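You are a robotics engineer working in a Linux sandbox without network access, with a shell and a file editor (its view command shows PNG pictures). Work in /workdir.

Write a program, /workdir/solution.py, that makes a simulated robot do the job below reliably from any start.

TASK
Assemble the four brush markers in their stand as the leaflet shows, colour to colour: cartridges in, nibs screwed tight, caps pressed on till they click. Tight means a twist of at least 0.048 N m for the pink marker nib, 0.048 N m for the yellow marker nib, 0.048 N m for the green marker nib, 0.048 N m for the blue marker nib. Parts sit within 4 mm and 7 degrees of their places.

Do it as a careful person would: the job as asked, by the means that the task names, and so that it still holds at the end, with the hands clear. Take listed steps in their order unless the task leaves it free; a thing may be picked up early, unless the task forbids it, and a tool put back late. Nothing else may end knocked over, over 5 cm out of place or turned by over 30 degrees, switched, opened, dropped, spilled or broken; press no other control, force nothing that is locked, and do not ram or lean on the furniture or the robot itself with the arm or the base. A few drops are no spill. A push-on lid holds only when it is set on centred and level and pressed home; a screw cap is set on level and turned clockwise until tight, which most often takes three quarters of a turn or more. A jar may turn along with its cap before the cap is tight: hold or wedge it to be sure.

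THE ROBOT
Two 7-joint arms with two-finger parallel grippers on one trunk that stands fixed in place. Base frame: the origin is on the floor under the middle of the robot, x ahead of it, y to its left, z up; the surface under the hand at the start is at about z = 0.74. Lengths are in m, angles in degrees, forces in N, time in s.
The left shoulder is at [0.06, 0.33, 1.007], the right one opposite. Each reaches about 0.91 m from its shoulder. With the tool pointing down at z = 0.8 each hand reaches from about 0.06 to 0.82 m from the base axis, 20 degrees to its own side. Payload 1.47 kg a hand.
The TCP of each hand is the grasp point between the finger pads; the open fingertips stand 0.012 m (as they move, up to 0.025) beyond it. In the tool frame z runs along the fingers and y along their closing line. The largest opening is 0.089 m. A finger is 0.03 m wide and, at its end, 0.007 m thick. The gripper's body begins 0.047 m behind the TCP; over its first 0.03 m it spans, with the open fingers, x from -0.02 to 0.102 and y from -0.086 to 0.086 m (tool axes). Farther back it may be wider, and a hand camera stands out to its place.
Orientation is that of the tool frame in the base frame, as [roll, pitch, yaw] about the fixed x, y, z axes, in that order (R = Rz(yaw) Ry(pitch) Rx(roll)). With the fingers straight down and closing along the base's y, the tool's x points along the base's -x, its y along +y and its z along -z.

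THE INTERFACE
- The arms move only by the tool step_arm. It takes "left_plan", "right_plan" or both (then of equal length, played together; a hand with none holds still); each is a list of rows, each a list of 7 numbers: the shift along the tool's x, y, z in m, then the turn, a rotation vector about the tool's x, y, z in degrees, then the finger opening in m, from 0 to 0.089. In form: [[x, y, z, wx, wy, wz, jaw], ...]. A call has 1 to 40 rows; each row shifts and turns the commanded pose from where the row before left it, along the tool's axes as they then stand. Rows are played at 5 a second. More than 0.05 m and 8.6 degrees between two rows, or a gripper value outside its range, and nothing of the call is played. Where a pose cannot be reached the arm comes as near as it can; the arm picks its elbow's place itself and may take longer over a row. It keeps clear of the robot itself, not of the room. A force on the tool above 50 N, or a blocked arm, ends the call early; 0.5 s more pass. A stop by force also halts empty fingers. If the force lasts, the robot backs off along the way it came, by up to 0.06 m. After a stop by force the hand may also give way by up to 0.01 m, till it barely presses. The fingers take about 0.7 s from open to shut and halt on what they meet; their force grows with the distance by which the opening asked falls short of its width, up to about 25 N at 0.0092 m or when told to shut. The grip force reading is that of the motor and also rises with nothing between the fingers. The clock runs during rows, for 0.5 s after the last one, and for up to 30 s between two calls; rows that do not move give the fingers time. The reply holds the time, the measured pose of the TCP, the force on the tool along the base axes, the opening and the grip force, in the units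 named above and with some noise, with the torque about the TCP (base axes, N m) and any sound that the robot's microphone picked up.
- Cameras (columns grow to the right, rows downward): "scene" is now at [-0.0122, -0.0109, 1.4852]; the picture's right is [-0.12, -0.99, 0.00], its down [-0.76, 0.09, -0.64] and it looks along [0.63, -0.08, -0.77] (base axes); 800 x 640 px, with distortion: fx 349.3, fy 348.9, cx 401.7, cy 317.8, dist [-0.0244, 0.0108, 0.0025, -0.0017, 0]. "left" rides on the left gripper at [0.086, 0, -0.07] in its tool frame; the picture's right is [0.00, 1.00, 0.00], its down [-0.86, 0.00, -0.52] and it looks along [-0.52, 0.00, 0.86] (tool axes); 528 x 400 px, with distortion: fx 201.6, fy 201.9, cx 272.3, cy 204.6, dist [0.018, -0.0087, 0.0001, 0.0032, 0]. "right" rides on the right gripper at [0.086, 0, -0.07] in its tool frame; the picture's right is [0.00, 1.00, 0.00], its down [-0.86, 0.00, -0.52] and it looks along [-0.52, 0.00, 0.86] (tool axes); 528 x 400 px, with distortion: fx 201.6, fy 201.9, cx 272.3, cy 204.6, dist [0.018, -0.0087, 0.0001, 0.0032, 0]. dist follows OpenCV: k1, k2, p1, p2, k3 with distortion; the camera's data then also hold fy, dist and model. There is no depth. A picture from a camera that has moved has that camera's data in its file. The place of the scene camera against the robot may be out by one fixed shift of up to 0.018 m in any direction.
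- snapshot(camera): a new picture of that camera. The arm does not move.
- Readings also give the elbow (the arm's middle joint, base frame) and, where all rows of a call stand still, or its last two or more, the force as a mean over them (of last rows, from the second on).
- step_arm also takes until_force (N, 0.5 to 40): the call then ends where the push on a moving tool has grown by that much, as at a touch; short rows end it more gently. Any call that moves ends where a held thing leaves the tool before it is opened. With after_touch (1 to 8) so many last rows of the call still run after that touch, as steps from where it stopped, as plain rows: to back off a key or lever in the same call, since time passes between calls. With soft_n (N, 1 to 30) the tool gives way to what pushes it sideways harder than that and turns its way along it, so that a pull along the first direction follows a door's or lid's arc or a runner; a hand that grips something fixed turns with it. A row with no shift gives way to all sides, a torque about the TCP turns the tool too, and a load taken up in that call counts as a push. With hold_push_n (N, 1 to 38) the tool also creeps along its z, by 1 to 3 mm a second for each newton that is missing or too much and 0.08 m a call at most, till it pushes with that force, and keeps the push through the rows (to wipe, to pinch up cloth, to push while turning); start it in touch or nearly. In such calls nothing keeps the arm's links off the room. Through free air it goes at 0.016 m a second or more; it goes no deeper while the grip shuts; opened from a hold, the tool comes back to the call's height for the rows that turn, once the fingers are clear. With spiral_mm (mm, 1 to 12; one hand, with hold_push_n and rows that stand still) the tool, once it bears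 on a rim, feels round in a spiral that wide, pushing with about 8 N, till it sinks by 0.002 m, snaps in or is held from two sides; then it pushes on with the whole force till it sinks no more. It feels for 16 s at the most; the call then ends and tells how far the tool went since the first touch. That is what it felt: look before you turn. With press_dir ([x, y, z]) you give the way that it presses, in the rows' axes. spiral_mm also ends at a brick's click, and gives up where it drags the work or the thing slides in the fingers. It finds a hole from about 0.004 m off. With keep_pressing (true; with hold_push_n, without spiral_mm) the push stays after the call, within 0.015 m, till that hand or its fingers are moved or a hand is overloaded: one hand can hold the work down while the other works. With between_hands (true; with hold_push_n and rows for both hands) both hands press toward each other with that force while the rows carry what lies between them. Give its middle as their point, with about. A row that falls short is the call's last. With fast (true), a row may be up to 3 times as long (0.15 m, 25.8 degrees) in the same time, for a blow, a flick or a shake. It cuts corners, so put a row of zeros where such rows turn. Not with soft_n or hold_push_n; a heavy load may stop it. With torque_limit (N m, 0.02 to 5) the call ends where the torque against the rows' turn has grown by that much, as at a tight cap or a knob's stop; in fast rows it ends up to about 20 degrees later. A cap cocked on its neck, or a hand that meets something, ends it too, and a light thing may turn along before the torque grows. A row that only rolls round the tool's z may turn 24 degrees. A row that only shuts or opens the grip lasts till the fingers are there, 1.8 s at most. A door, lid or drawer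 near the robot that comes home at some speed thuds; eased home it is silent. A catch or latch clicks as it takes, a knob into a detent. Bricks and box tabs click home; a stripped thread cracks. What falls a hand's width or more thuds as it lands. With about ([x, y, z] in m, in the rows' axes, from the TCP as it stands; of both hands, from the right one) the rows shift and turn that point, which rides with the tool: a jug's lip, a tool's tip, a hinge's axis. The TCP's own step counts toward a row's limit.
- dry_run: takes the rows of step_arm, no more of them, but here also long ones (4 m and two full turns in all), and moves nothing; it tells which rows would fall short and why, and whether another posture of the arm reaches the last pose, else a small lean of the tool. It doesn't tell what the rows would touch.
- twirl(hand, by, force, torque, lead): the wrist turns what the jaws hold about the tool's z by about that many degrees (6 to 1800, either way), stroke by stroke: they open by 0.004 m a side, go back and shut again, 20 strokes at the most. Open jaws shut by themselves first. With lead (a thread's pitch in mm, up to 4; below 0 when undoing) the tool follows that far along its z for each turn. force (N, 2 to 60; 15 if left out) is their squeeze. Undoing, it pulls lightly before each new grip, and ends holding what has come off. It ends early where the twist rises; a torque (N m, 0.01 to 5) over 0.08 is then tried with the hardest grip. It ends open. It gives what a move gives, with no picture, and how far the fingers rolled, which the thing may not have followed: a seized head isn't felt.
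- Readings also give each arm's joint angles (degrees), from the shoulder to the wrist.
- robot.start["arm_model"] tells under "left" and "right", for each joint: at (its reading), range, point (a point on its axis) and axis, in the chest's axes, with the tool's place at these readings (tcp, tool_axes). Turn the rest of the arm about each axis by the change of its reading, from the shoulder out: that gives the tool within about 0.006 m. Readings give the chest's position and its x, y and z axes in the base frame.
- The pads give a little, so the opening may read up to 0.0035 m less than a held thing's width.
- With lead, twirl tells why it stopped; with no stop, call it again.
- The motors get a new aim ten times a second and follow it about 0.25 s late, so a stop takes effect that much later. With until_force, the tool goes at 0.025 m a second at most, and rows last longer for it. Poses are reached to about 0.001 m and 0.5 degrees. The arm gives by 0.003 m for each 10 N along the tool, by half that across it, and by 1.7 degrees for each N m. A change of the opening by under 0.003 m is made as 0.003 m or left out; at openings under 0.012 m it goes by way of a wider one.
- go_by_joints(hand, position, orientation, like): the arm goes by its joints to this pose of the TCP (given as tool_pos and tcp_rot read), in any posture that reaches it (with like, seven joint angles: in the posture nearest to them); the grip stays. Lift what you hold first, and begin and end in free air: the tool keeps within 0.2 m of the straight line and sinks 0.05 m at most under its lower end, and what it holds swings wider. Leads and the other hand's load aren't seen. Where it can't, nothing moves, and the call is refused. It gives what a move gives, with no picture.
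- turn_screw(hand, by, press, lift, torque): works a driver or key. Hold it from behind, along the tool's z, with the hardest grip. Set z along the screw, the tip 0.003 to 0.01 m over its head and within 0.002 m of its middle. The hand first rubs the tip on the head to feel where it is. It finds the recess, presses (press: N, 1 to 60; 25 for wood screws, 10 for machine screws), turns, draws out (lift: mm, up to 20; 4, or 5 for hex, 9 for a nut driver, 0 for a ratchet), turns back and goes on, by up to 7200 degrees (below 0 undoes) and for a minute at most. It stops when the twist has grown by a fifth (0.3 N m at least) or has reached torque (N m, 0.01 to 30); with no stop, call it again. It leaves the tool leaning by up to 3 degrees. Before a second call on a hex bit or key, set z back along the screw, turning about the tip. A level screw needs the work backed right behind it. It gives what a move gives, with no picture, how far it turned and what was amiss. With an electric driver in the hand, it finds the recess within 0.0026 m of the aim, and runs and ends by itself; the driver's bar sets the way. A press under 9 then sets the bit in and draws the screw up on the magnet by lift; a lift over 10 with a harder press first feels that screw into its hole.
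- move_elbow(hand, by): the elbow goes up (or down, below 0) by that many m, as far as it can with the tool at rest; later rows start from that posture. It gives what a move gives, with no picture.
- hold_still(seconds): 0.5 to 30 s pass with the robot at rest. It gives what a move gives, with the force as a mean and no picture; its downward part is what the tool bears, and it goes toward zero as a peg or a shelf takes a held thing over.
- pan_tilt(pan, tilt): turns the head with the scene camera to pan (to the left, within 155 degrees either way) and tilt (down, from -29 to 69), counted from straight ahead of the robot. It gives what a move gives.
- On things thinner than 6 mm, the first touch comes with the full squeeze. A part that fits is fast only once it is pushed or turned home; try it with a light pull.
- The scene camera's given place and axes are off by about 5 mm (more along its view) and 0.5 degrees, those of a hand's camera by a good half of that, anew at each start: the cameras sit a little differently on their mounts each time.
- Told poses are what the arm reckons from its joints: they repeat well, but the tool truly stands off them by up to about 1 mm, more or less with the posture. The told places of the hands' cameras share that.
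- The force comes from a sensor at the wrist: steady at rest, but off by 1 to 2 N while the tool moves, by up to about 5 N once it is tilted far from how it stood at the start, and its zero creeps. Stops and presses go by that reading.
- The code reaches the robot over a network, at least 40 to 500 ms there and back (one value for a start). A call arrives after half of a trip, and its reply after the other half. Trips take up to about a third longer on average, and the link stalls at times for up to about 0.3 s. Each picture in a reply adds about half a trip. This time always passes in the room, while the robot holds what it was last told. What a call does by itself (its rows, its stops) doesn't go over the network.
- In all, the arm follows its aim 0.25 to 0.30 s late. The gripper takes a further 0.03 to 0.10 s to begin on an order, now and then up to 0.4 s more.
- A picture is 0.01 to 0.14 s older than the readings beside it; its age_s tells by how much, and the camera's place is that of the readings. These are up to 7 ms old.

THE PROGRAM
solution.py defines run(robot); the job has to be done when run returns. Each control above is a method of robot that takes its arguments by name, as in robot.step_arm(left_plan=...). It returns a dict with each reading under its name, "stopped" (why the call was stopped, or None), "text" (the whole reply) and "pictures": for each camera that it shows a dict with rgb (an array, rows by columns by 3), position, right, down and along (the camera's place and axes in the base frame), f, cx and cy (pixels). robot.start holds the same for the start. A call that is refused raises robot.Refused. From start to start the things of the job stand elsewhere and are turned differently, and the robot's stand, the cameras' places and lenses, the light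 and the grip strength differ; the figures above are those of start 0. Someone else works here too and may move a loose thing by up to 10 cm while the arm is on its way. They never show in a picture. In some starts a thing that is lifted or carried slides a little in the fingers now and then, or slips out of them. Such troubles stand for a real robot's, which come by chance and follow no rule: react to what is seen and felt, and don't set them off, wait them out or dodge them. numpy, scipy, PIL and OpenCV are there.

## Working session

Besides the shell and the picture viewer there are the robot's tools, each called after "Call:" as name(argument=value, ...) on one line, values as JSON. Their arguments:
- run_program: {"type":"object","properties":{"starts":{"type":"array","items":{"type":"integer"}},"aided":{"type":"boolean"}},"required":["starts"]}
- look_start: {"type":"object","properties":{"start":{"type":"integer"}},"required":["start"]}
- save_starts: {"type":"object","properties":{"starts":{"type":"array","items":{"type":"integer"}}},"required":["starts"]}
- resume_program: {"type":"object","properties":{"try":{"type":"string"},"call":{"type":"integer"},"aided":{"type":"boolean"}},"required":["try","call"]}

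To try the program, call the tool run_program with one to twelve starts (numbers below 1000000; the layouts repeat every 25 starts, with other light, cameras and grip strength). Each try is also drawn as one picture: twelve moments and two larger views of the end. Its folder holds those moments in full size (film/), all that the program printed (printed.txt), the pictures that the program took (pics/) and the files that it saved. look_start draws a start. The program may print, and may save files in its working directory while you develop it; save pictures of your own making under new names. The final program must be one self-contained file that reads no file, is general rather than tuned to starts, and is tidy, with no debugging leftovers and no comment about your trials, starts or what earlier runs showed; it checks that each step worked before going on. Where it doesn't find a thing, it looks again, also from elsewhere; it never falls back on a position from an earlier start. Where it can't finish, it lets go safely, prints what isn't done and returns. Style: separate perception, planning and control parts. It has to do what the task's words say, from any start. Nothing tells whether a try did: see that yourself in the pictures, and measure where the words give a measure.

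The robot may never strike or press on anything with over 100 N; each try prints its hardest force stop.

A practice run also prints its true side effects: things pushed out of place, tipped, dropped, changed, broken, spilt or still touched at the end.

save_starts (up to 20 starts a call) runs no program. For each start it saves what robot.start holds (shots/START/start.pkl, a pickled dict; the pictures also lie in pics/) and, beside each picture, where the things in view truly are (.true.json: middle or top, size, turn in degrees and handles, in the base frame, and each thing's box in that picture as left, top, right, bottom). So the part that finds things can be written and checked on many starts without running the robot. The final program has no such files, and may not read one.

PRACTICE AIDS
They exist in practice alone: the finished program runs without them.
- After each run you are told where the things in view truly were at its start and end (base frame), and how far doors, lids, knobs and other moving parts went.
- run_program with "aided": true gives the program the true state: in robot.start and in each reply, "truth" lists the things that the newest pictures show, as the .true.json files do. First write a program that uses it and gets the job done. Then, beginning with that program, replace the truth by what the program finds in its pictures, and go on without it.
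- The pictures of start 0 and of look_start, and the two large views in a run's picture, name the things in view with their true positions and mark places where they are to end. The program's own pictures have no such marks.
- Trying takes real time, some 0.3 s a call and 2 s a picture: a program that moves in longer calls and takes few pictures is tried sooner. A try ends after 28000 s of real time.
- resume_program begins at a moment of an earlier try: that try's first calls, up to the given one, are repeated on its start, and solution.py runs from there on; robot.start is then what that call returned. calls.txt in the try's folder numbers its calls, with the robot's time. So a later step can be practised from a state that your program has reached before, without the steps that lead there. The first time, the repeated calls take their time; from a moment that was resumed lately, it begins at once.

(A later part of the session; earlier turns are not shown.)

View /workdir/dev/m.png

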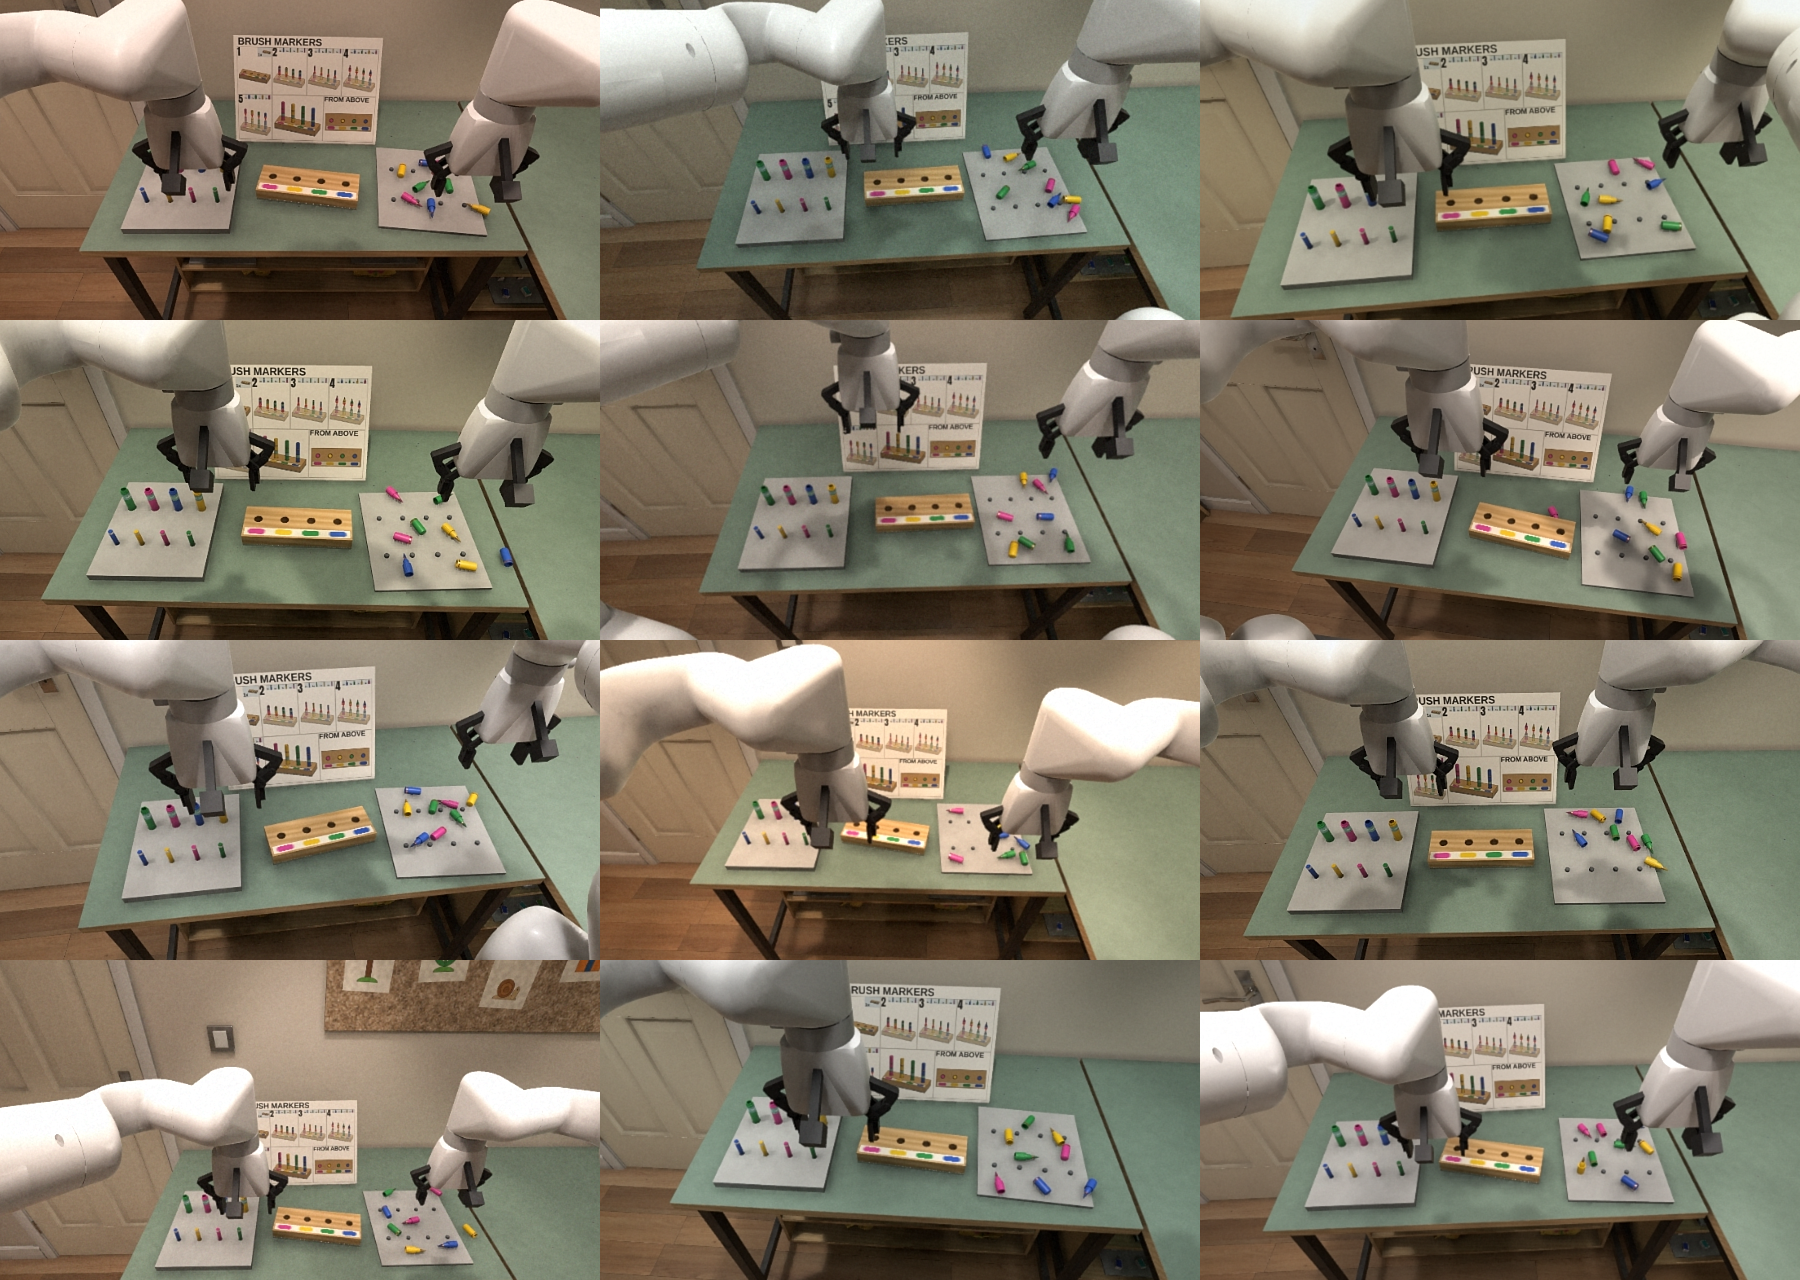

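View /workdir/dev/m2.png

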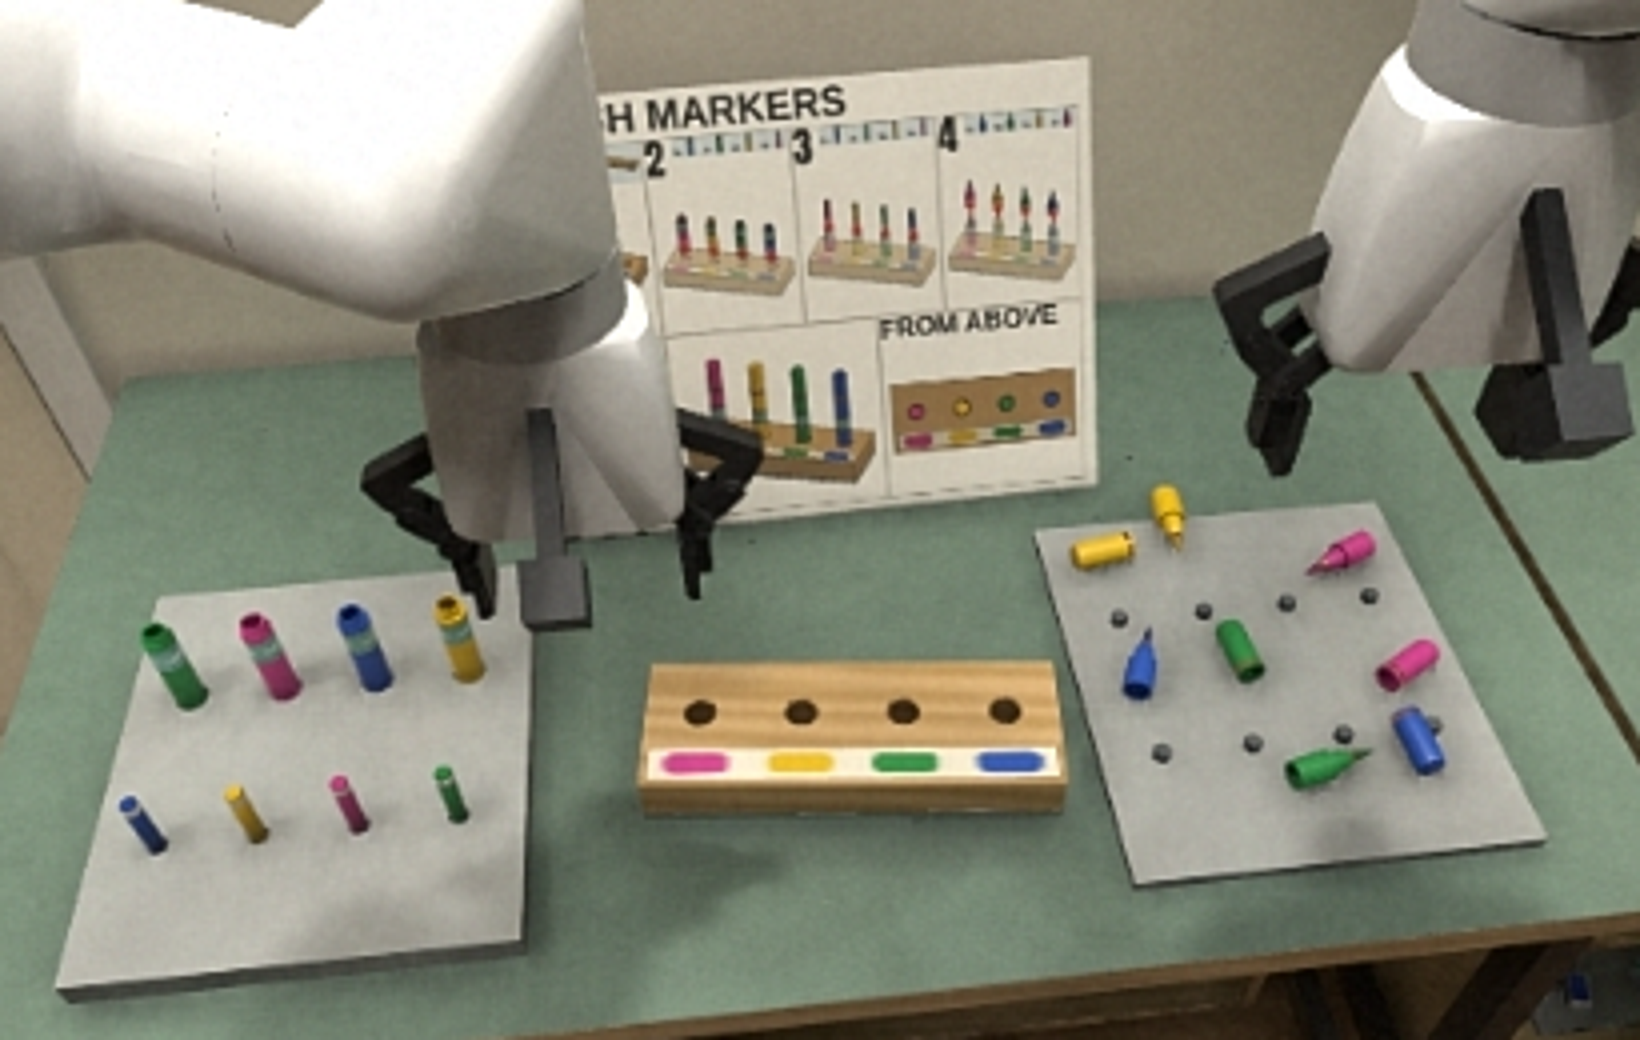

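Call:
save_starts(starts=[13,14,15,16,17,18,19,20,21,22,23,24])

```text
shots/13: start.pkl, pics/000_scene.true.json, pics/000_right.true.json, pics/000_left.true.json
shots/14: start.pkl, pics/000_scene.true.json, pics/000_right.true.json, pics/000_left.true.json
shots/15: start.pkl, pics/000_scene.true.json, pics/000_right.true.json, pics/000_left.true.json
shots/16: start.pkl, pics/000_scene.true.json, pics/000_right.true.json, pics/000_left.true.json
shots/17: start.pkl, pics/000_scene.true.json, pics/000_right.true.json, pics/000_left.true.json
shots/18: start.pkl, pics/000_scene.true.json, pics/000_right.true.json, pics/000_left.true.json
shots/19: start.pkl, pics/000_scene.true.json, pics/000_right.true.json, pics/000_left.true.json
shots/20: start.pkl, pics/000_scene.true.json, pics/000_right.true.json, pics/000_left.true.json
shots/21: start.pkl, pics/000_scene.true.json, pics/000_right.true.json, pics/000_left.true.json
shots/22: start.pkl, pics/000_scene.true.json, pics/000_right.true.json, pics/000_left.true.json
shots/23: start.pkl, pics/000_scene.true.json, pics/000_right.true.json, pics/000_left.true.json
shots/24: start.pkl, pics/000_scene.true.json, pics/000_right.true.json, pics/000_left.true.json
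```

```bash
cd /workdir; python3 -c "
from PIL import Image
ims=[Image.open(f'shots/{s}/pics/000_scene.png').crop((100,120,700,440)) for s in range(13,25)]
W=Image.new('RGB',(1800,1280))
for i,m in enumerate(ims): W.paste(m,((i%3)*600,(i//3)*320))
W.save('dev/m.png')
"
cat > dev/list.py <<'E'
import json,glob,sys,pickle
import numpy as np
for s in range(25):
    T={}
    for f in glob.glob(f'shots/{s}/pics/*.true.json'):
        for t in json.load(open(f))['things']: T[t['name']]=t
    st=T['marker stand']
    P=np.array([t['centre'] for n,t in T.items() if 'nib' in n or 'cap' in n])
    odd=[(n,t['centre'],t['tilt']) for n,t in T.items() if ('nib' in n or 'cap' in n) and (t['tilt']!=90 or abs(t['centre'][2]-.759)>.0015)]
    print(s,'stand',st['centre'][:2],st['yaw'],'ybarrel',T['yellow marker barrel']['centre'][:2],'parts',P.min(0)[:2],P.max(0)[:2],odd, len(T))
E
python3 dev/list.py
```

```text
0 stand [0.522, -0.08] -96.0 ybarrel [0.608, 0.165] parts [ 0.468 -0.454] [ 0.688 -0.275] [] 16
1 stand [0.693, -0.017] -99.0 ybarrel [0.758, 0.215] parts [ 0.615 -0.441] [ 0.756 -0.274] [('pink marker cap', [0.756, -0.368, 0.77], 0)] 16
2 stand [0.554, -0.057] -88.0 ybarrel [0.608, 0.165] parts [ 0.437 -0.473] [ 0.649 -0.296] [] 16
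3 stand [0.618, -0.055] -90.0 ybarrel [0.658, 0.165] parts [ 0.525 -0.471] [ 0.737 -0.283] [] 16
4 stand [0.6, 0.019] -92.0 ybarrel [0.658, 0.265] parts [ 0.496 -0.366] [ 0.715 -0.23 ] [] 16
5 stand [0.509, -0.081] -89.0 ybarrel [0.558, 0.165] parts [ 0.388 -0.477] [ 0.636 -0.301] [] 16
6 stand [0.482, 0.019] -98.0 ybarrel [0.558, 0.265] parts [ 0.409 -0.389] [ 0.64  -0.066] [('pink marker nib', [0.544, -0.066, 0.75], 90)] 16
7 stand [0.582, -0.122] -81.0 ybarrel [0.658, 0.115] parts [ 0.532 -0.551] [ 0.656 -0.359] [] 16
8 stand [0.69, 0.078] -100.0 ybarrel [0.758, 0.315] parts [ 0.599 -0.339] [ 0.808 -0.134] [] 16
9 stand [0.518, 0.045] -90.0 ybarrel [0.558, 0.265] parts [ 0.46 -0.39] [ 0.635 -0.207] [] 16
10 stand [0.638, -0.063] -98.0 ybarrel [0.708, 0.165] parts [ 0.544 -0.535] [ 0.789 -0.297] [('yellow marker cap', [0.617, -0.535, 0.75], 90)] 16
11 stand [0.633, 0.027] -95.0 ybarrel [0.708, 0.265] parts [ 0.536 -0.377] [ 0.75  -0.175] [] 16
12 stand [0.631, -0.016] -103.0 ybarrel [0.708, 0.215] parts [ 0.587 -0.439] [ 0.742 -0.244] [('yellow marker nib', [0.587, -0.244, 0.778], 0)] 16
13 stand [0.556, 0.027] -85.0 ybarrel [0.608, 0.265] parts [ 0.436 -0.367] [ 0.659 -0.216] [] 16
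14 stand [0.554, 0.031] -94.0 ybarrel [0.608, 0.265] parts [ 0.458 -0.344] [ 0.693 -0.199] [] 16
15 stand [0.668, -0.005] -90.0 ybarrel [0.708, 0.215] parts [ 0.552 -0.392] [ 0.78  -0.235] [] 16
16 stand [0.547, -0.114] -90.0 ybarrel [0.608, 0.115] parts [ 0.483 -0.53 ] [ 0.667 -0.391] [] 16
17 stand [0.637, -0.031] -98.0 ybarrel [0.708, 0.215] parts [ 0.537 -0.513] [ 0.748 -0.273] [('green marker nib', [0.748, -0.513, 0.749], 106)] 16
18 stand [0.593, 0.023] -86.0 ybarrel [0.658, 0.265] parts [ 0.514 -0.384] [ 0.732 -0.192] [] 16
19 stand [0.534, 0.022] -88.0 ybarrel [0.608, 0.265] parts [ 0.435 -0.379] [ 0.669 -0.177] [] 16
20 stand [0.536, -0.03] -99.0 ybarrel [0.608, 0.215] parts [ 0.476 -0.433] [ 0.691 -0.23 ] [] 16
21 stand [0.544, -0.057] -89.0 ybarrel [0.608, 0.165] parts [ 0.441 -0.48 ] [ 0.652 -0.286] [] 16
22 stand [0.549, 0.035] -90.0 ybarrel [0.608, 0.265] parts [ 0.445 -0.386] [ 0.671 -0.191] [] 16
23 stand [0.673, -0.007] -90.0 ybarrel [0.758, 0.215] parts [ 0.656 -0.431] [ 0.812 -0.25 ] [] 16
24 stand [0.606, -0.112] -88.0 ybarrel [0.658, 0.115] parts [ 0.502 -0.522] [ 0.716 -0.335] [] 16
```

View /workdir/dev/m.png

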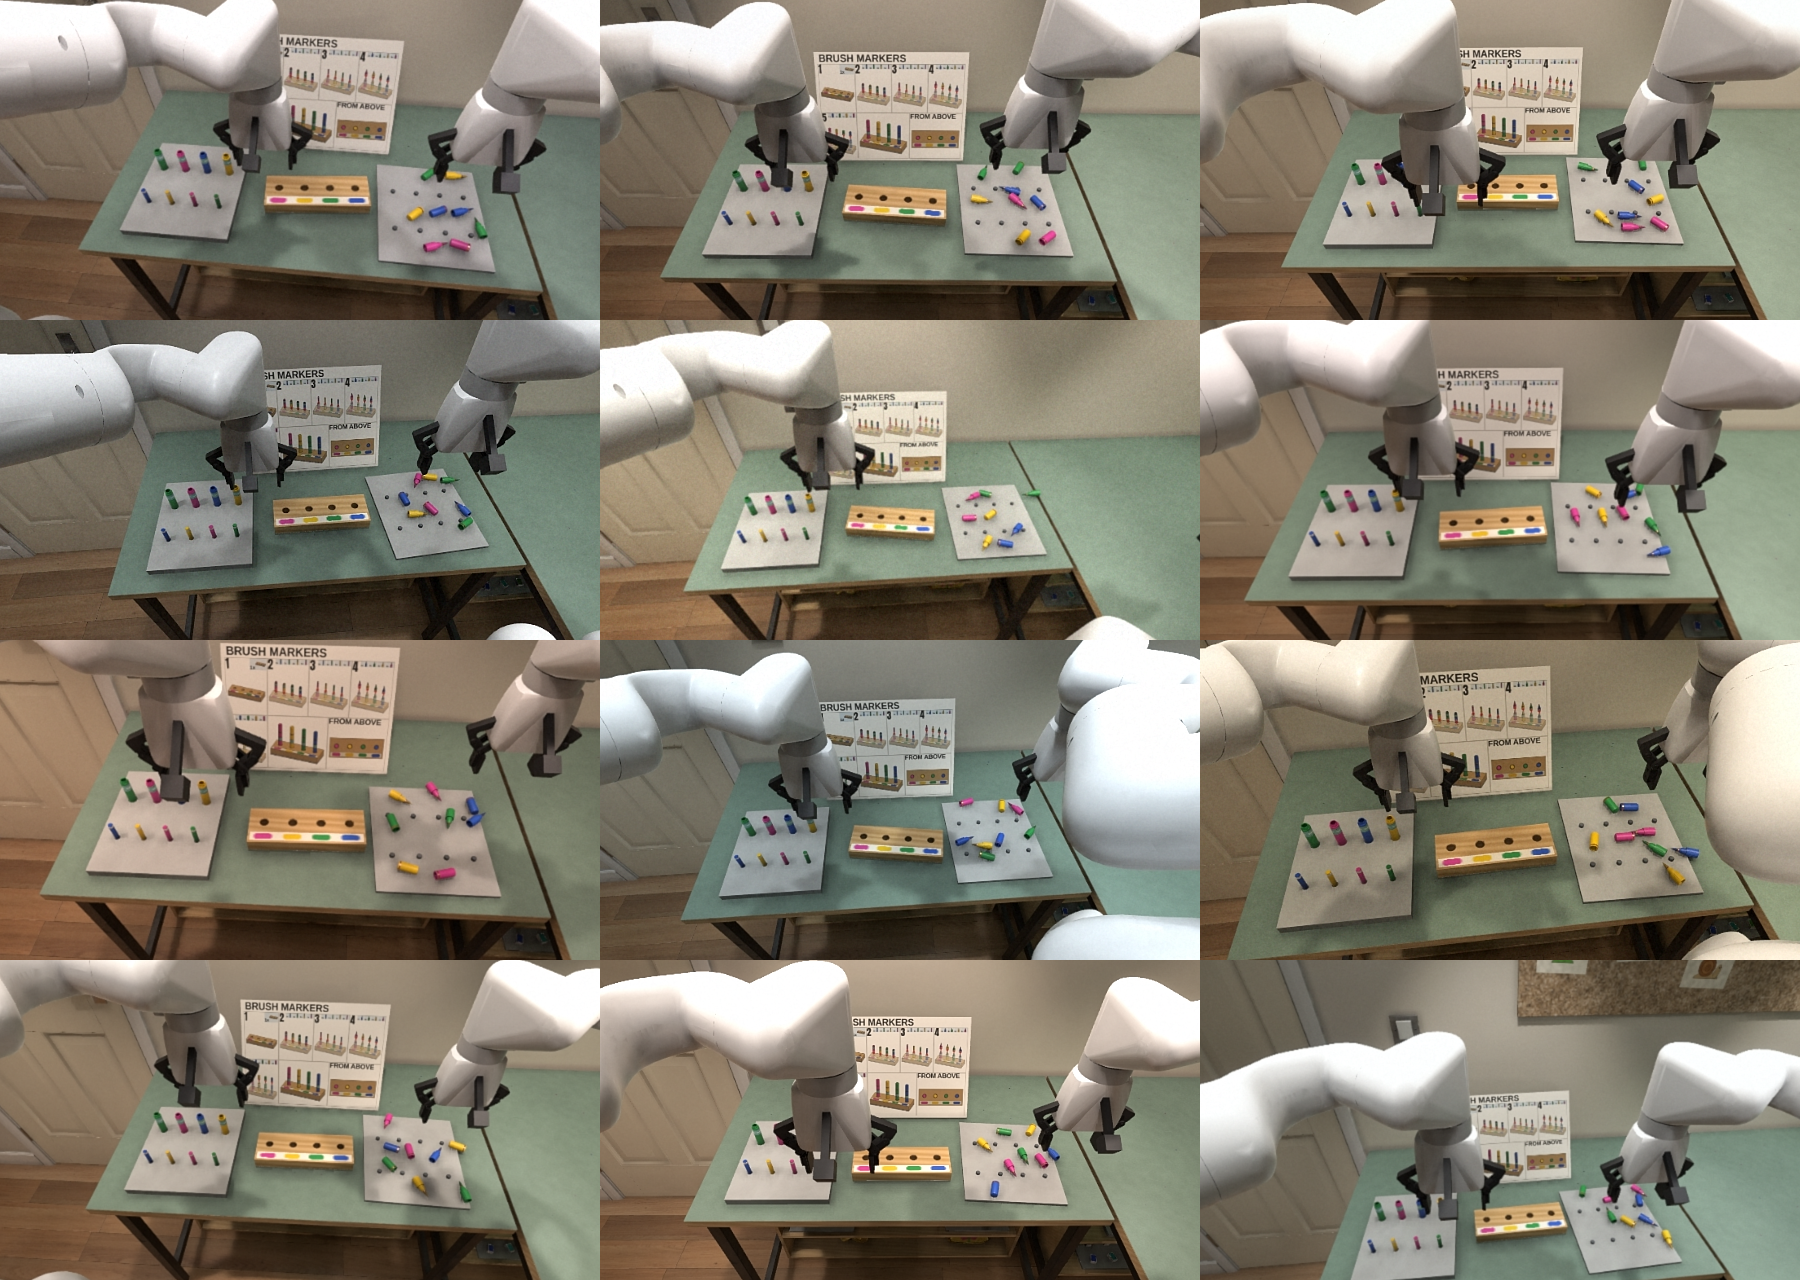

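```bash
cd /workdir; cat > dev/base.py <<'E'
import numpy as np, pickle, time
from scipy.spatial.transform import Rotation as Rot
def rpy(r): return Rot.from_euler('xyz', r, degrees=True).as_matrix()
def Rz(d): return Rot.from_euler('z', d, degrees=True).as_matrix()
def Ry(d): return Rot.from_euler('y', d, degrees=True).as_matrix()
def Rx(d): return Rot.from_euler('x', d, degrees=True).as_matrix()
DOWN = rpy([180,0,180])
class B:
    def __init__(s, robot):
        s.r=robot; s.last=robot.start; s.jaw={'left':s.last['left_width'],'right':s.last['right_width']}; s.n=0
    def pose(s,h): return np.array(s.last[h+'_tool_pos']), rpy(s.last[h+'_tcp_rot'])
    def rows(s,h,p,R,jaw=None,step=0.04,ang=8):
        p0,R0=s.pose(h)
        if jaw is not None: s.jaw[h]=jaw
        rv=Rot.from_matrix(R0.T@R).as_rotvec(degrees=True)
        n=max(1,int(np.ceil(max(np.linalg.norm(p-p0)/step,np.linalg.norm(rv)/ang))))
        out=[];Rc=R0
        for i in range(n):
            out.append([*(Rc.T@(p-p0)/n),*(rv/n),min(0.089,s.jaw[h])]); Rc=Rc@Rot.from_rotvec(rv/n,degrees=True).as_matrix()
        return [[float(x) for x in r] for r in out]
    def move(s,h,p,R=None,jaw=None,step=0.04,ang=8,**kw):
        p=np.array(p,float)
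        if R is None: R=s.pose(h)[1]
        rows=s.rows(h,p,R,jaw,step,ang)
        s.last=s.r.step_arm(**{h+'_plan':rows},**kw)
        return s.last
    def snap(s,cam,name):
        r=s.r.snapshot(camera=cam)
        pic=r['pictures'][cam]
        pickle.dump(dict(pic=pic,state={k:v for k,v in s.last.items() if k!='pictures'}),open(name+'.pkl','wb'))
        return r
    def show(s,h,tag=''):
        l=s.last
        print(tag,'t',l['time_s'],l[h+'_tool_pos'],l[h+'_tcp_rot'],'F',l[h+'_ft_force'],'T',l[h+'_ft_torque'],'w',l[h+'_width'],l[h+'_gripper_force'],'stop',l['stopped'])
E
cat dev/base.py > solution.py; cat >> solution.py <<'E'
def run(robot):
    b=B(robot)
    print([m for m in dir(robot) if not m.startswith('_')])
    r=b.move('right',[0.56,-0.36,0.87],DOWN); print(r['text']); print(r.keys(), r['pictures'].keys())
    r=b.snap('right','r1'); print(r['text']); print(r.keys())
    b.move('right',[0.565,-0.30,0.80],DOWN); b.show('right'); b.snap('right','r2')
    b.move('right',[0.565,-0.30,0.80],DOWN@Ry(31)); b.show('right'); b.snap('right','r3')
    b.move('right',[0.60,-0.30,0.80],DOWN@Ry(20)); b.show('right'); b.snap('right','r4')
    b.move('right',[0.54,-0.43,0.79],DOWN@Ry(0)); b.show('right'); b.snap('right','r5')
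    b.move('right',[0.50,-0.40,0.79],DOWN@Ry(0)); b.show('right'); b.snap('right','r6')
    b.move('right',[0.50,-0.40,0.95],DOWN@Ry(0)); b.show('right')
    b.move('left',[0.52,-0.06,0.84],DOWN); b.show('left'); b.snap('left','l1')
    b.move('left',[0.62,-0.04,0.90],DOWN@Ry(-45)); b.show('left'); b.snap('left','l2')
    b.move('left',[0.55,0.0,0.95],DOWN); b.show('left')
    b.move('left',[0.608,0.225,0.87],DOWN); b.show('left'); b.snap('left','l3')
    b.move('left',[0.57,0.225,0.84],DOWN); b.show('left'); b.snap('left','l4')
    b.move('left',[0.493,0.225,0.83],DOWN); b.show('left'); b.snap('left','l5')
    b.move('left',[0.493,0.225,0.95],DOWN); b.show('left'); b.snap('scene','s1')
    print(robot.dry_run(left_plan=[[0,0,0,0,90,0,0.05],[0.5,0,0,0,90,0,0.05]])['text'])
E
```

```text
(no output)
```

Call:
run_program(starts=[0], aided=true)

```text
start 0: the program ran to its end; ended at 27 s after 27 calls; force stops 0; side effects: none; picture: runs/003_start0/film.png
truly, at the start (base frame, m): marker stand middle [0.522, -0.08, 0.759], turned -96.0 degrees; pink marker barrel middle [0.608, 0.285, 0.785], turned -90.0 degrees; pink ink cartridge middle [0.493, 0.225, 0.775], turned -90.0 degrees; yellow marker barrel middle [0.608, 0.165, 0.785], turned -90.0 degrees; yellow ink cartridge middle [0.493, 0.285, 0.775], turned -90.0 degrees; green marker barrel middle [0.608, 0.345, 0.785], turned -90.0 degrees; green ink cartridge middle [0.493, 0.165, 0.775], turned -90.0 degrees; blue marker barrel middle [0.608, 0.225, 0.785], turned -90.0 degrees; blue ink cartridge middle [0.493, 0.345, 0.775], turned -90.0 degrees; pink marker nib middle [0.64, -0.439, 0.759], turned 115.0 degrees; pink marker cap middle [0.54, -0.454, 0.759], turned 120.0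 degrees; yellow marker nib middle [0.688, -0.333, 0.759], turned 179.0 degrees; yellow marker cap middle [0.667, -0.275, 0.759], turned -84.0 degrees; green marker nib middle [0.468, -0.378, 0.759], turned -82.0 degrees; green marker cap middle [0.565, -0.346, 0.759], turned -170.0 degrees; blue marker nib middle [0.566, -0.28, 0.759], turned -29.0 degrees
truly, at the end (base frame, m): marker stand middle [0.522, -0.08, 0.759], turned -96.0 degrees; pink marker barrel middle [0.608, 0.285, 0.785], turned -90.0 degrees; pink ink cartridge middle [0.493, 0.225, 0.775], turned -90.0 degrees; yellow marker barrel middle [0.608, 0.165, 0.785], turned -90.0 degrees; yellow ink cartridge middle [0.493, 0.285, 0.775], turned -90.0 degrees; green marker barrel middle [0.608, 0.345, 0.785], turned -90.0 degrees; green ink cartridge middle [0.493, 0.165, 0.775], turned -90.0 degrees; blue marker barrel middle [0.608, 0.225, 0.785], turned -90.0 degrees; blue ink cartridge middle [0.493, 0.345, 0.775], turned -90.0 degrees; pink marker nib middle [0.64, -0.439, 0.759], turned 115.0 degrees; pink marker cap middle [0.54, -0.454, 0.759], turned 120.0 degrees; yellow marker nib middle [0.688, -0.333, 0.759], turned 179.0 degrees; yellow marker cap middle [0.667, -0.275, 0.759], turned -84.0 degrees; green marker nib middle [0.468, -0.378, 0.759], turned -82.0 degrees; green marker cap middle [0.565, -0.346, 0.759], turned -170.0 degrees; blue marker nib middle [0.566, -0.28, 0.759], turned -29.0 degrees
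s: [109.4, -40.7, -102.4, 115.2, -45.4, 63.4, -152.4]
right_elbow: [0.1749, -0.501, 1.2219]
right joints allow a turn about the tool's z of: [350.0, -30.0]
chest position: [0.0, 0.0002, 1.0071]
chest axes: [[1.0, 0.0001, 0.0], [-0.0001, 1.0, 0.0], [0.0, 0.0, 1.0]]
head pan, tilt: [-6.9, 50.3]
dict_keys(['stopped', 'text', 'time_s', 'left_tool_pos', 'left_tcp_rot', 'left_ft_force', 'left_ft_torque', 'left_width', 'left_gripper_force', 'left_joint angles', 'left_elbow', 'right_tool_pos', 'right_tcp_rot', 'right_ft_force', 'right_ft_torque', 'right_width', 'right_gripper_force', 'right_joint angles', 'right_elbow', "right joints allow a turn about the tool's z of", 'chest position', 'chest axes', 'head pan, tilt', 'truth', 'pictures']) dict_keys([])
taken
dict_keys(['stopped', 'text', 'taken', 'truth', 'pictures'])
 t 3.8 [0.5653, -0.2991, 0.8001] [180.0, -0.2, -179.9] F [0.0, 0.3, 0.3] T [-0.04, -0.01, 0.02] w 0.0889 0.0 stop None
 t 5.3 [0.5651, -0.3015, 0.8007] [179.9, -30.6, 179.7] F [-0.6, -0.9, 0.3] T [0.06, -0.05, -0.05] w 0.0889 0.0 stop None
 t 6.7 [0.5997, -0.2986, 0.8001] [-179.8, -20.3, -179.9] F [-0.1, 0.0, 0.0] T [-0.02, 0.02, -0.01] w 0.0889 0.0 stop None
 t 9.0 [0.5405, -0.4295, 0.7895] [179.9, -0.1, -179.9] F [0.0, -0.1, -0.2] T [0.01, 0.01, 0.0] w 0.0889 0.0 stop None
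 t 10.3 [0.4998, -0.4, 0.7894] [180.0, 0.5, -180.0] F [0.0, 0.1, 0.0] T [-0.02, 0.01, 0.01] w 0.0889 0.1 stop None
 t 12.9 [0.501, -0.4006, 0.9498] [179.9, -0.4, -180.0] F [0.1, 0.2, 0.2] T [-0.02, 0.02, 0.0] w 0.0889 0.0 stop None
 t 14.9 [0.5197, -0.0601, 0.8396] [179.9, -0.1, -179.8] F [0.0, 0.2, 0.0] T [-0.04, 0.0, 0.0] w 0.0889 0.0 stop None
 t 16.9 [0.6195, -0.0408, 0.9008] [-179.5, 44.9, -179.7] F [0.3, -0.9, 0.4] T [0.08, 0.08, 0.1] w 0.0889 0.1 stop None
 t 19.0 [0.5503, 0.0002, 0.9502] [179.9, 0.4, 179.6] F [0.1, 0.2, 0.3] T [-0.03, 0.01, 0.0] w 0.0889 0.2 stop None
 t 21.8 [0.6068, 0.2249, 0.8698] [179.8, -0.2, -179.7] F [0.0, -0.1, 0.3] T [0.0, -0.01, 0.0] w 0.0889 0.1 stop None
 t 23.8 [0.5705, 0.2255, 0.8404] [-179.7, 0.0, 179.9] F [0.2, 0.0, 0.1] T [0.0, 0.02, 0.0] w 0.0889 0.0 stop None
 t 25.0 [0.493, 0.2249, 0.8295] [179.8, 0.2, 179.9] F [0.1, 0.2, -0.1] T [-0.03, 0.03, 0.0] w 0.0889 0.0 stop None
 t 26.6 [0.4932, 0.2254, 0.9509] [179.8, 0.2, 179.9] F [0.1, 0.2, 0.0] T [-0.03, 0.01, 0.0] w 0.0889 0.1 stop None
left hand would fall short: row 1, 2 (row 1: the arm is stretched; short by 0.001 m and 21.0 degrees; another posture of the arm reaches the last pose)
```

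```bash
cd /workdir; ls runs/003_start0 runs/003_start0/pics; head -30 runs/003_start0/printed.txt | cut -c1-250; head -8 runs/003_start0/calls.txt | cut -c1-200
cat > dev/mont.py <<'E'
import sys,pickle
from PIL import Image
def load(f):
    if f.endswith('.pkl'): return Image.fromarray(pickle.load(open(f,'rb'))['pic']['rgb'])
    return Image.open(f).convert('RGB')
def mont(files,cols=2,scale=1.5,out='dev/m.png',crop=None):
    ims=[load(f) if isinstance(f,str) else Image.fromarray(f) for f in files]
    if crop: ims=[m.crop(crop) for m in ims]
    ims=[m.resize((int(m.width*scale),int(m.height*scale)),Image.BICUBIC) for m in ims]
    w=max(m.width for m in ims);h=max(m.height for m in ims)
    W=Image.new('RGB',(w*cols,h*((len(ims)+cols-1)//cols)))
    for i,m in enumerate(ims): W.paste(m,((i%cols)*w,(i//cols)*h))
    W.save(out)
if __name__=='__main__':
    mont(sys.argv[3:],int(sys.argv[1]),float(sys.argv[2]))
E
python3 dev/mont.py 2 1.6 runs/003_start0/{r1,r2,r3,r4,r5,r6}.pkl; cp dev/m.png dev/m2.png;  python3 dev/mont.py 2 1.6 runs/003_start0/{l1,l2,l3,l4}.pkl
```

```text
runs/003_start0:
calls.txt
film
film.png
l1.pkl
l2.pkl
l3.pkl
l4.pkl
l5.pkl
pics
printed.txt
r1.pkl
r2.pkl
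r3.pkl
r4.pkl
r5.pkl
r6.pkl
s1.pkl
solution.py

runs/003_start0/pics:
000_left.json
000_left.png
000_right.json
000_right.png
000_scene.json
000_scene.png
002_right.json
002_right.png
004_right.json
004_right.png
007_right.json
007_right.png
009_right.json
009_right.png
011_right.json
011_right.png
014_right.json
014_right.png
017_left.json
017_left.png
020_left.json
020_left.png
023_left.json
023_left.png
026_left.json
026_left.png
028_left.json
028_left.png
030_scene.json
030_scene.png
['Refused', 'start']
time_s: 2.4
left_tool_pos: [0.4604, 0.0528, 0.9952]
left_tcp_rot: [179.9, 0.0, -179.8]
left_ft_force: [-0.2, 0.0, 0.1]
left_ft_torque: [0.0, -0.02, 0.0]
left_width: 0.0889
left_gripper_force: 0.0
left_joint angles: [26.6, 2.3, 8.2, 109.5, -0.4, 68.2, -144.8]
left_elbow: [0.114, 0.295, 1.2979]
right_tool_pos: [0.5592, -0.3606, 0.8693]
right_tcp_rot: [180.0, -0.1, -179.9]
right_ft_force: [0.2, 0.0, -0.1]
right_ft_torque: [-0.01, 0.02, 0.01]
right_width: 0.0889
right_gripper_force: 0.1
right_joint angles: [109.4, -40.7, -102.4, 115.2, -45.4, 63.4, -152.4]
right_elbow: [0.1749, -0.501, 1.2219]
right joints allow a turn about the tool's z of: [350.0, -30.0]
chest position: [0.0, 0.0002, 1.0071]
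chest axes: [[1.0, 0.0001, 0.0], [-0.0001, 1.0, 0.0], [0.0, 0.0, 1.0]]
head pan, tilt: [-6.9, 50.3]
dict_keys(['stopped', 'text', 'time_s', 'left_tool_pos', 'left_tcp_rot', 'left_ft_force', 'left_ft_torque', 'left_width', 'left_gripper_force', 'left_joint angles', 'left_elbow', 'right_tool_pos', 'right_tcp_rot', 'right_ft_force', 'right_ft_torque',
taken
dict_keys(['stopped', 'text', 'taken', 'truth', 'pictures'])
 t 3.8 [0.5653, -0.2991, 0.8001] [180.0, -0.2, -179.9] F [0.0, 0.3, 0.3] T [-0.04, -0.01, 0.02] w 0.0889 0.0 stop None
 t 5.3 [0.5651, -0.3015, 0.8007] [179.9, -30.6, 179.7] F [-0.6, -0.9, 0.3] T [0.06, -0.05, -0.05] w 0.0889 0.0 stop None
 t 6.7 [0.5997, -0.2986, 0.8001] [-179.8, -20.3, -179.9] F [-0.1, 0.0, 0.0] T [-0.02, 0.02, -0.01] w 0.0889 0.0 stop None
 t 9.0 [0.5405, -0.4295, 0.7895] [179.9, -0.1, -179.9] F [0.0, -0.1, -0.2] T [0.01, 0.01, 0.0] w 0.0889 0.0 stop None
 t 10.3 [0.4998, -0.4, 0.7894] [180.0, 0.5, -180.0] F [0.0, 0.1, 0.0] T [-0.02, 0.01, 0.01] w 0.0889 0.1 stop None
1 2.4 s step_arm
2 2.5 s snapshot
3 3.8 s step_arm
4 3.9 s snapshot
5 5.3 s step_arm
6 5.4 s snapshot
7 6.7 s step_arm
8 6.8 s snapshot
```

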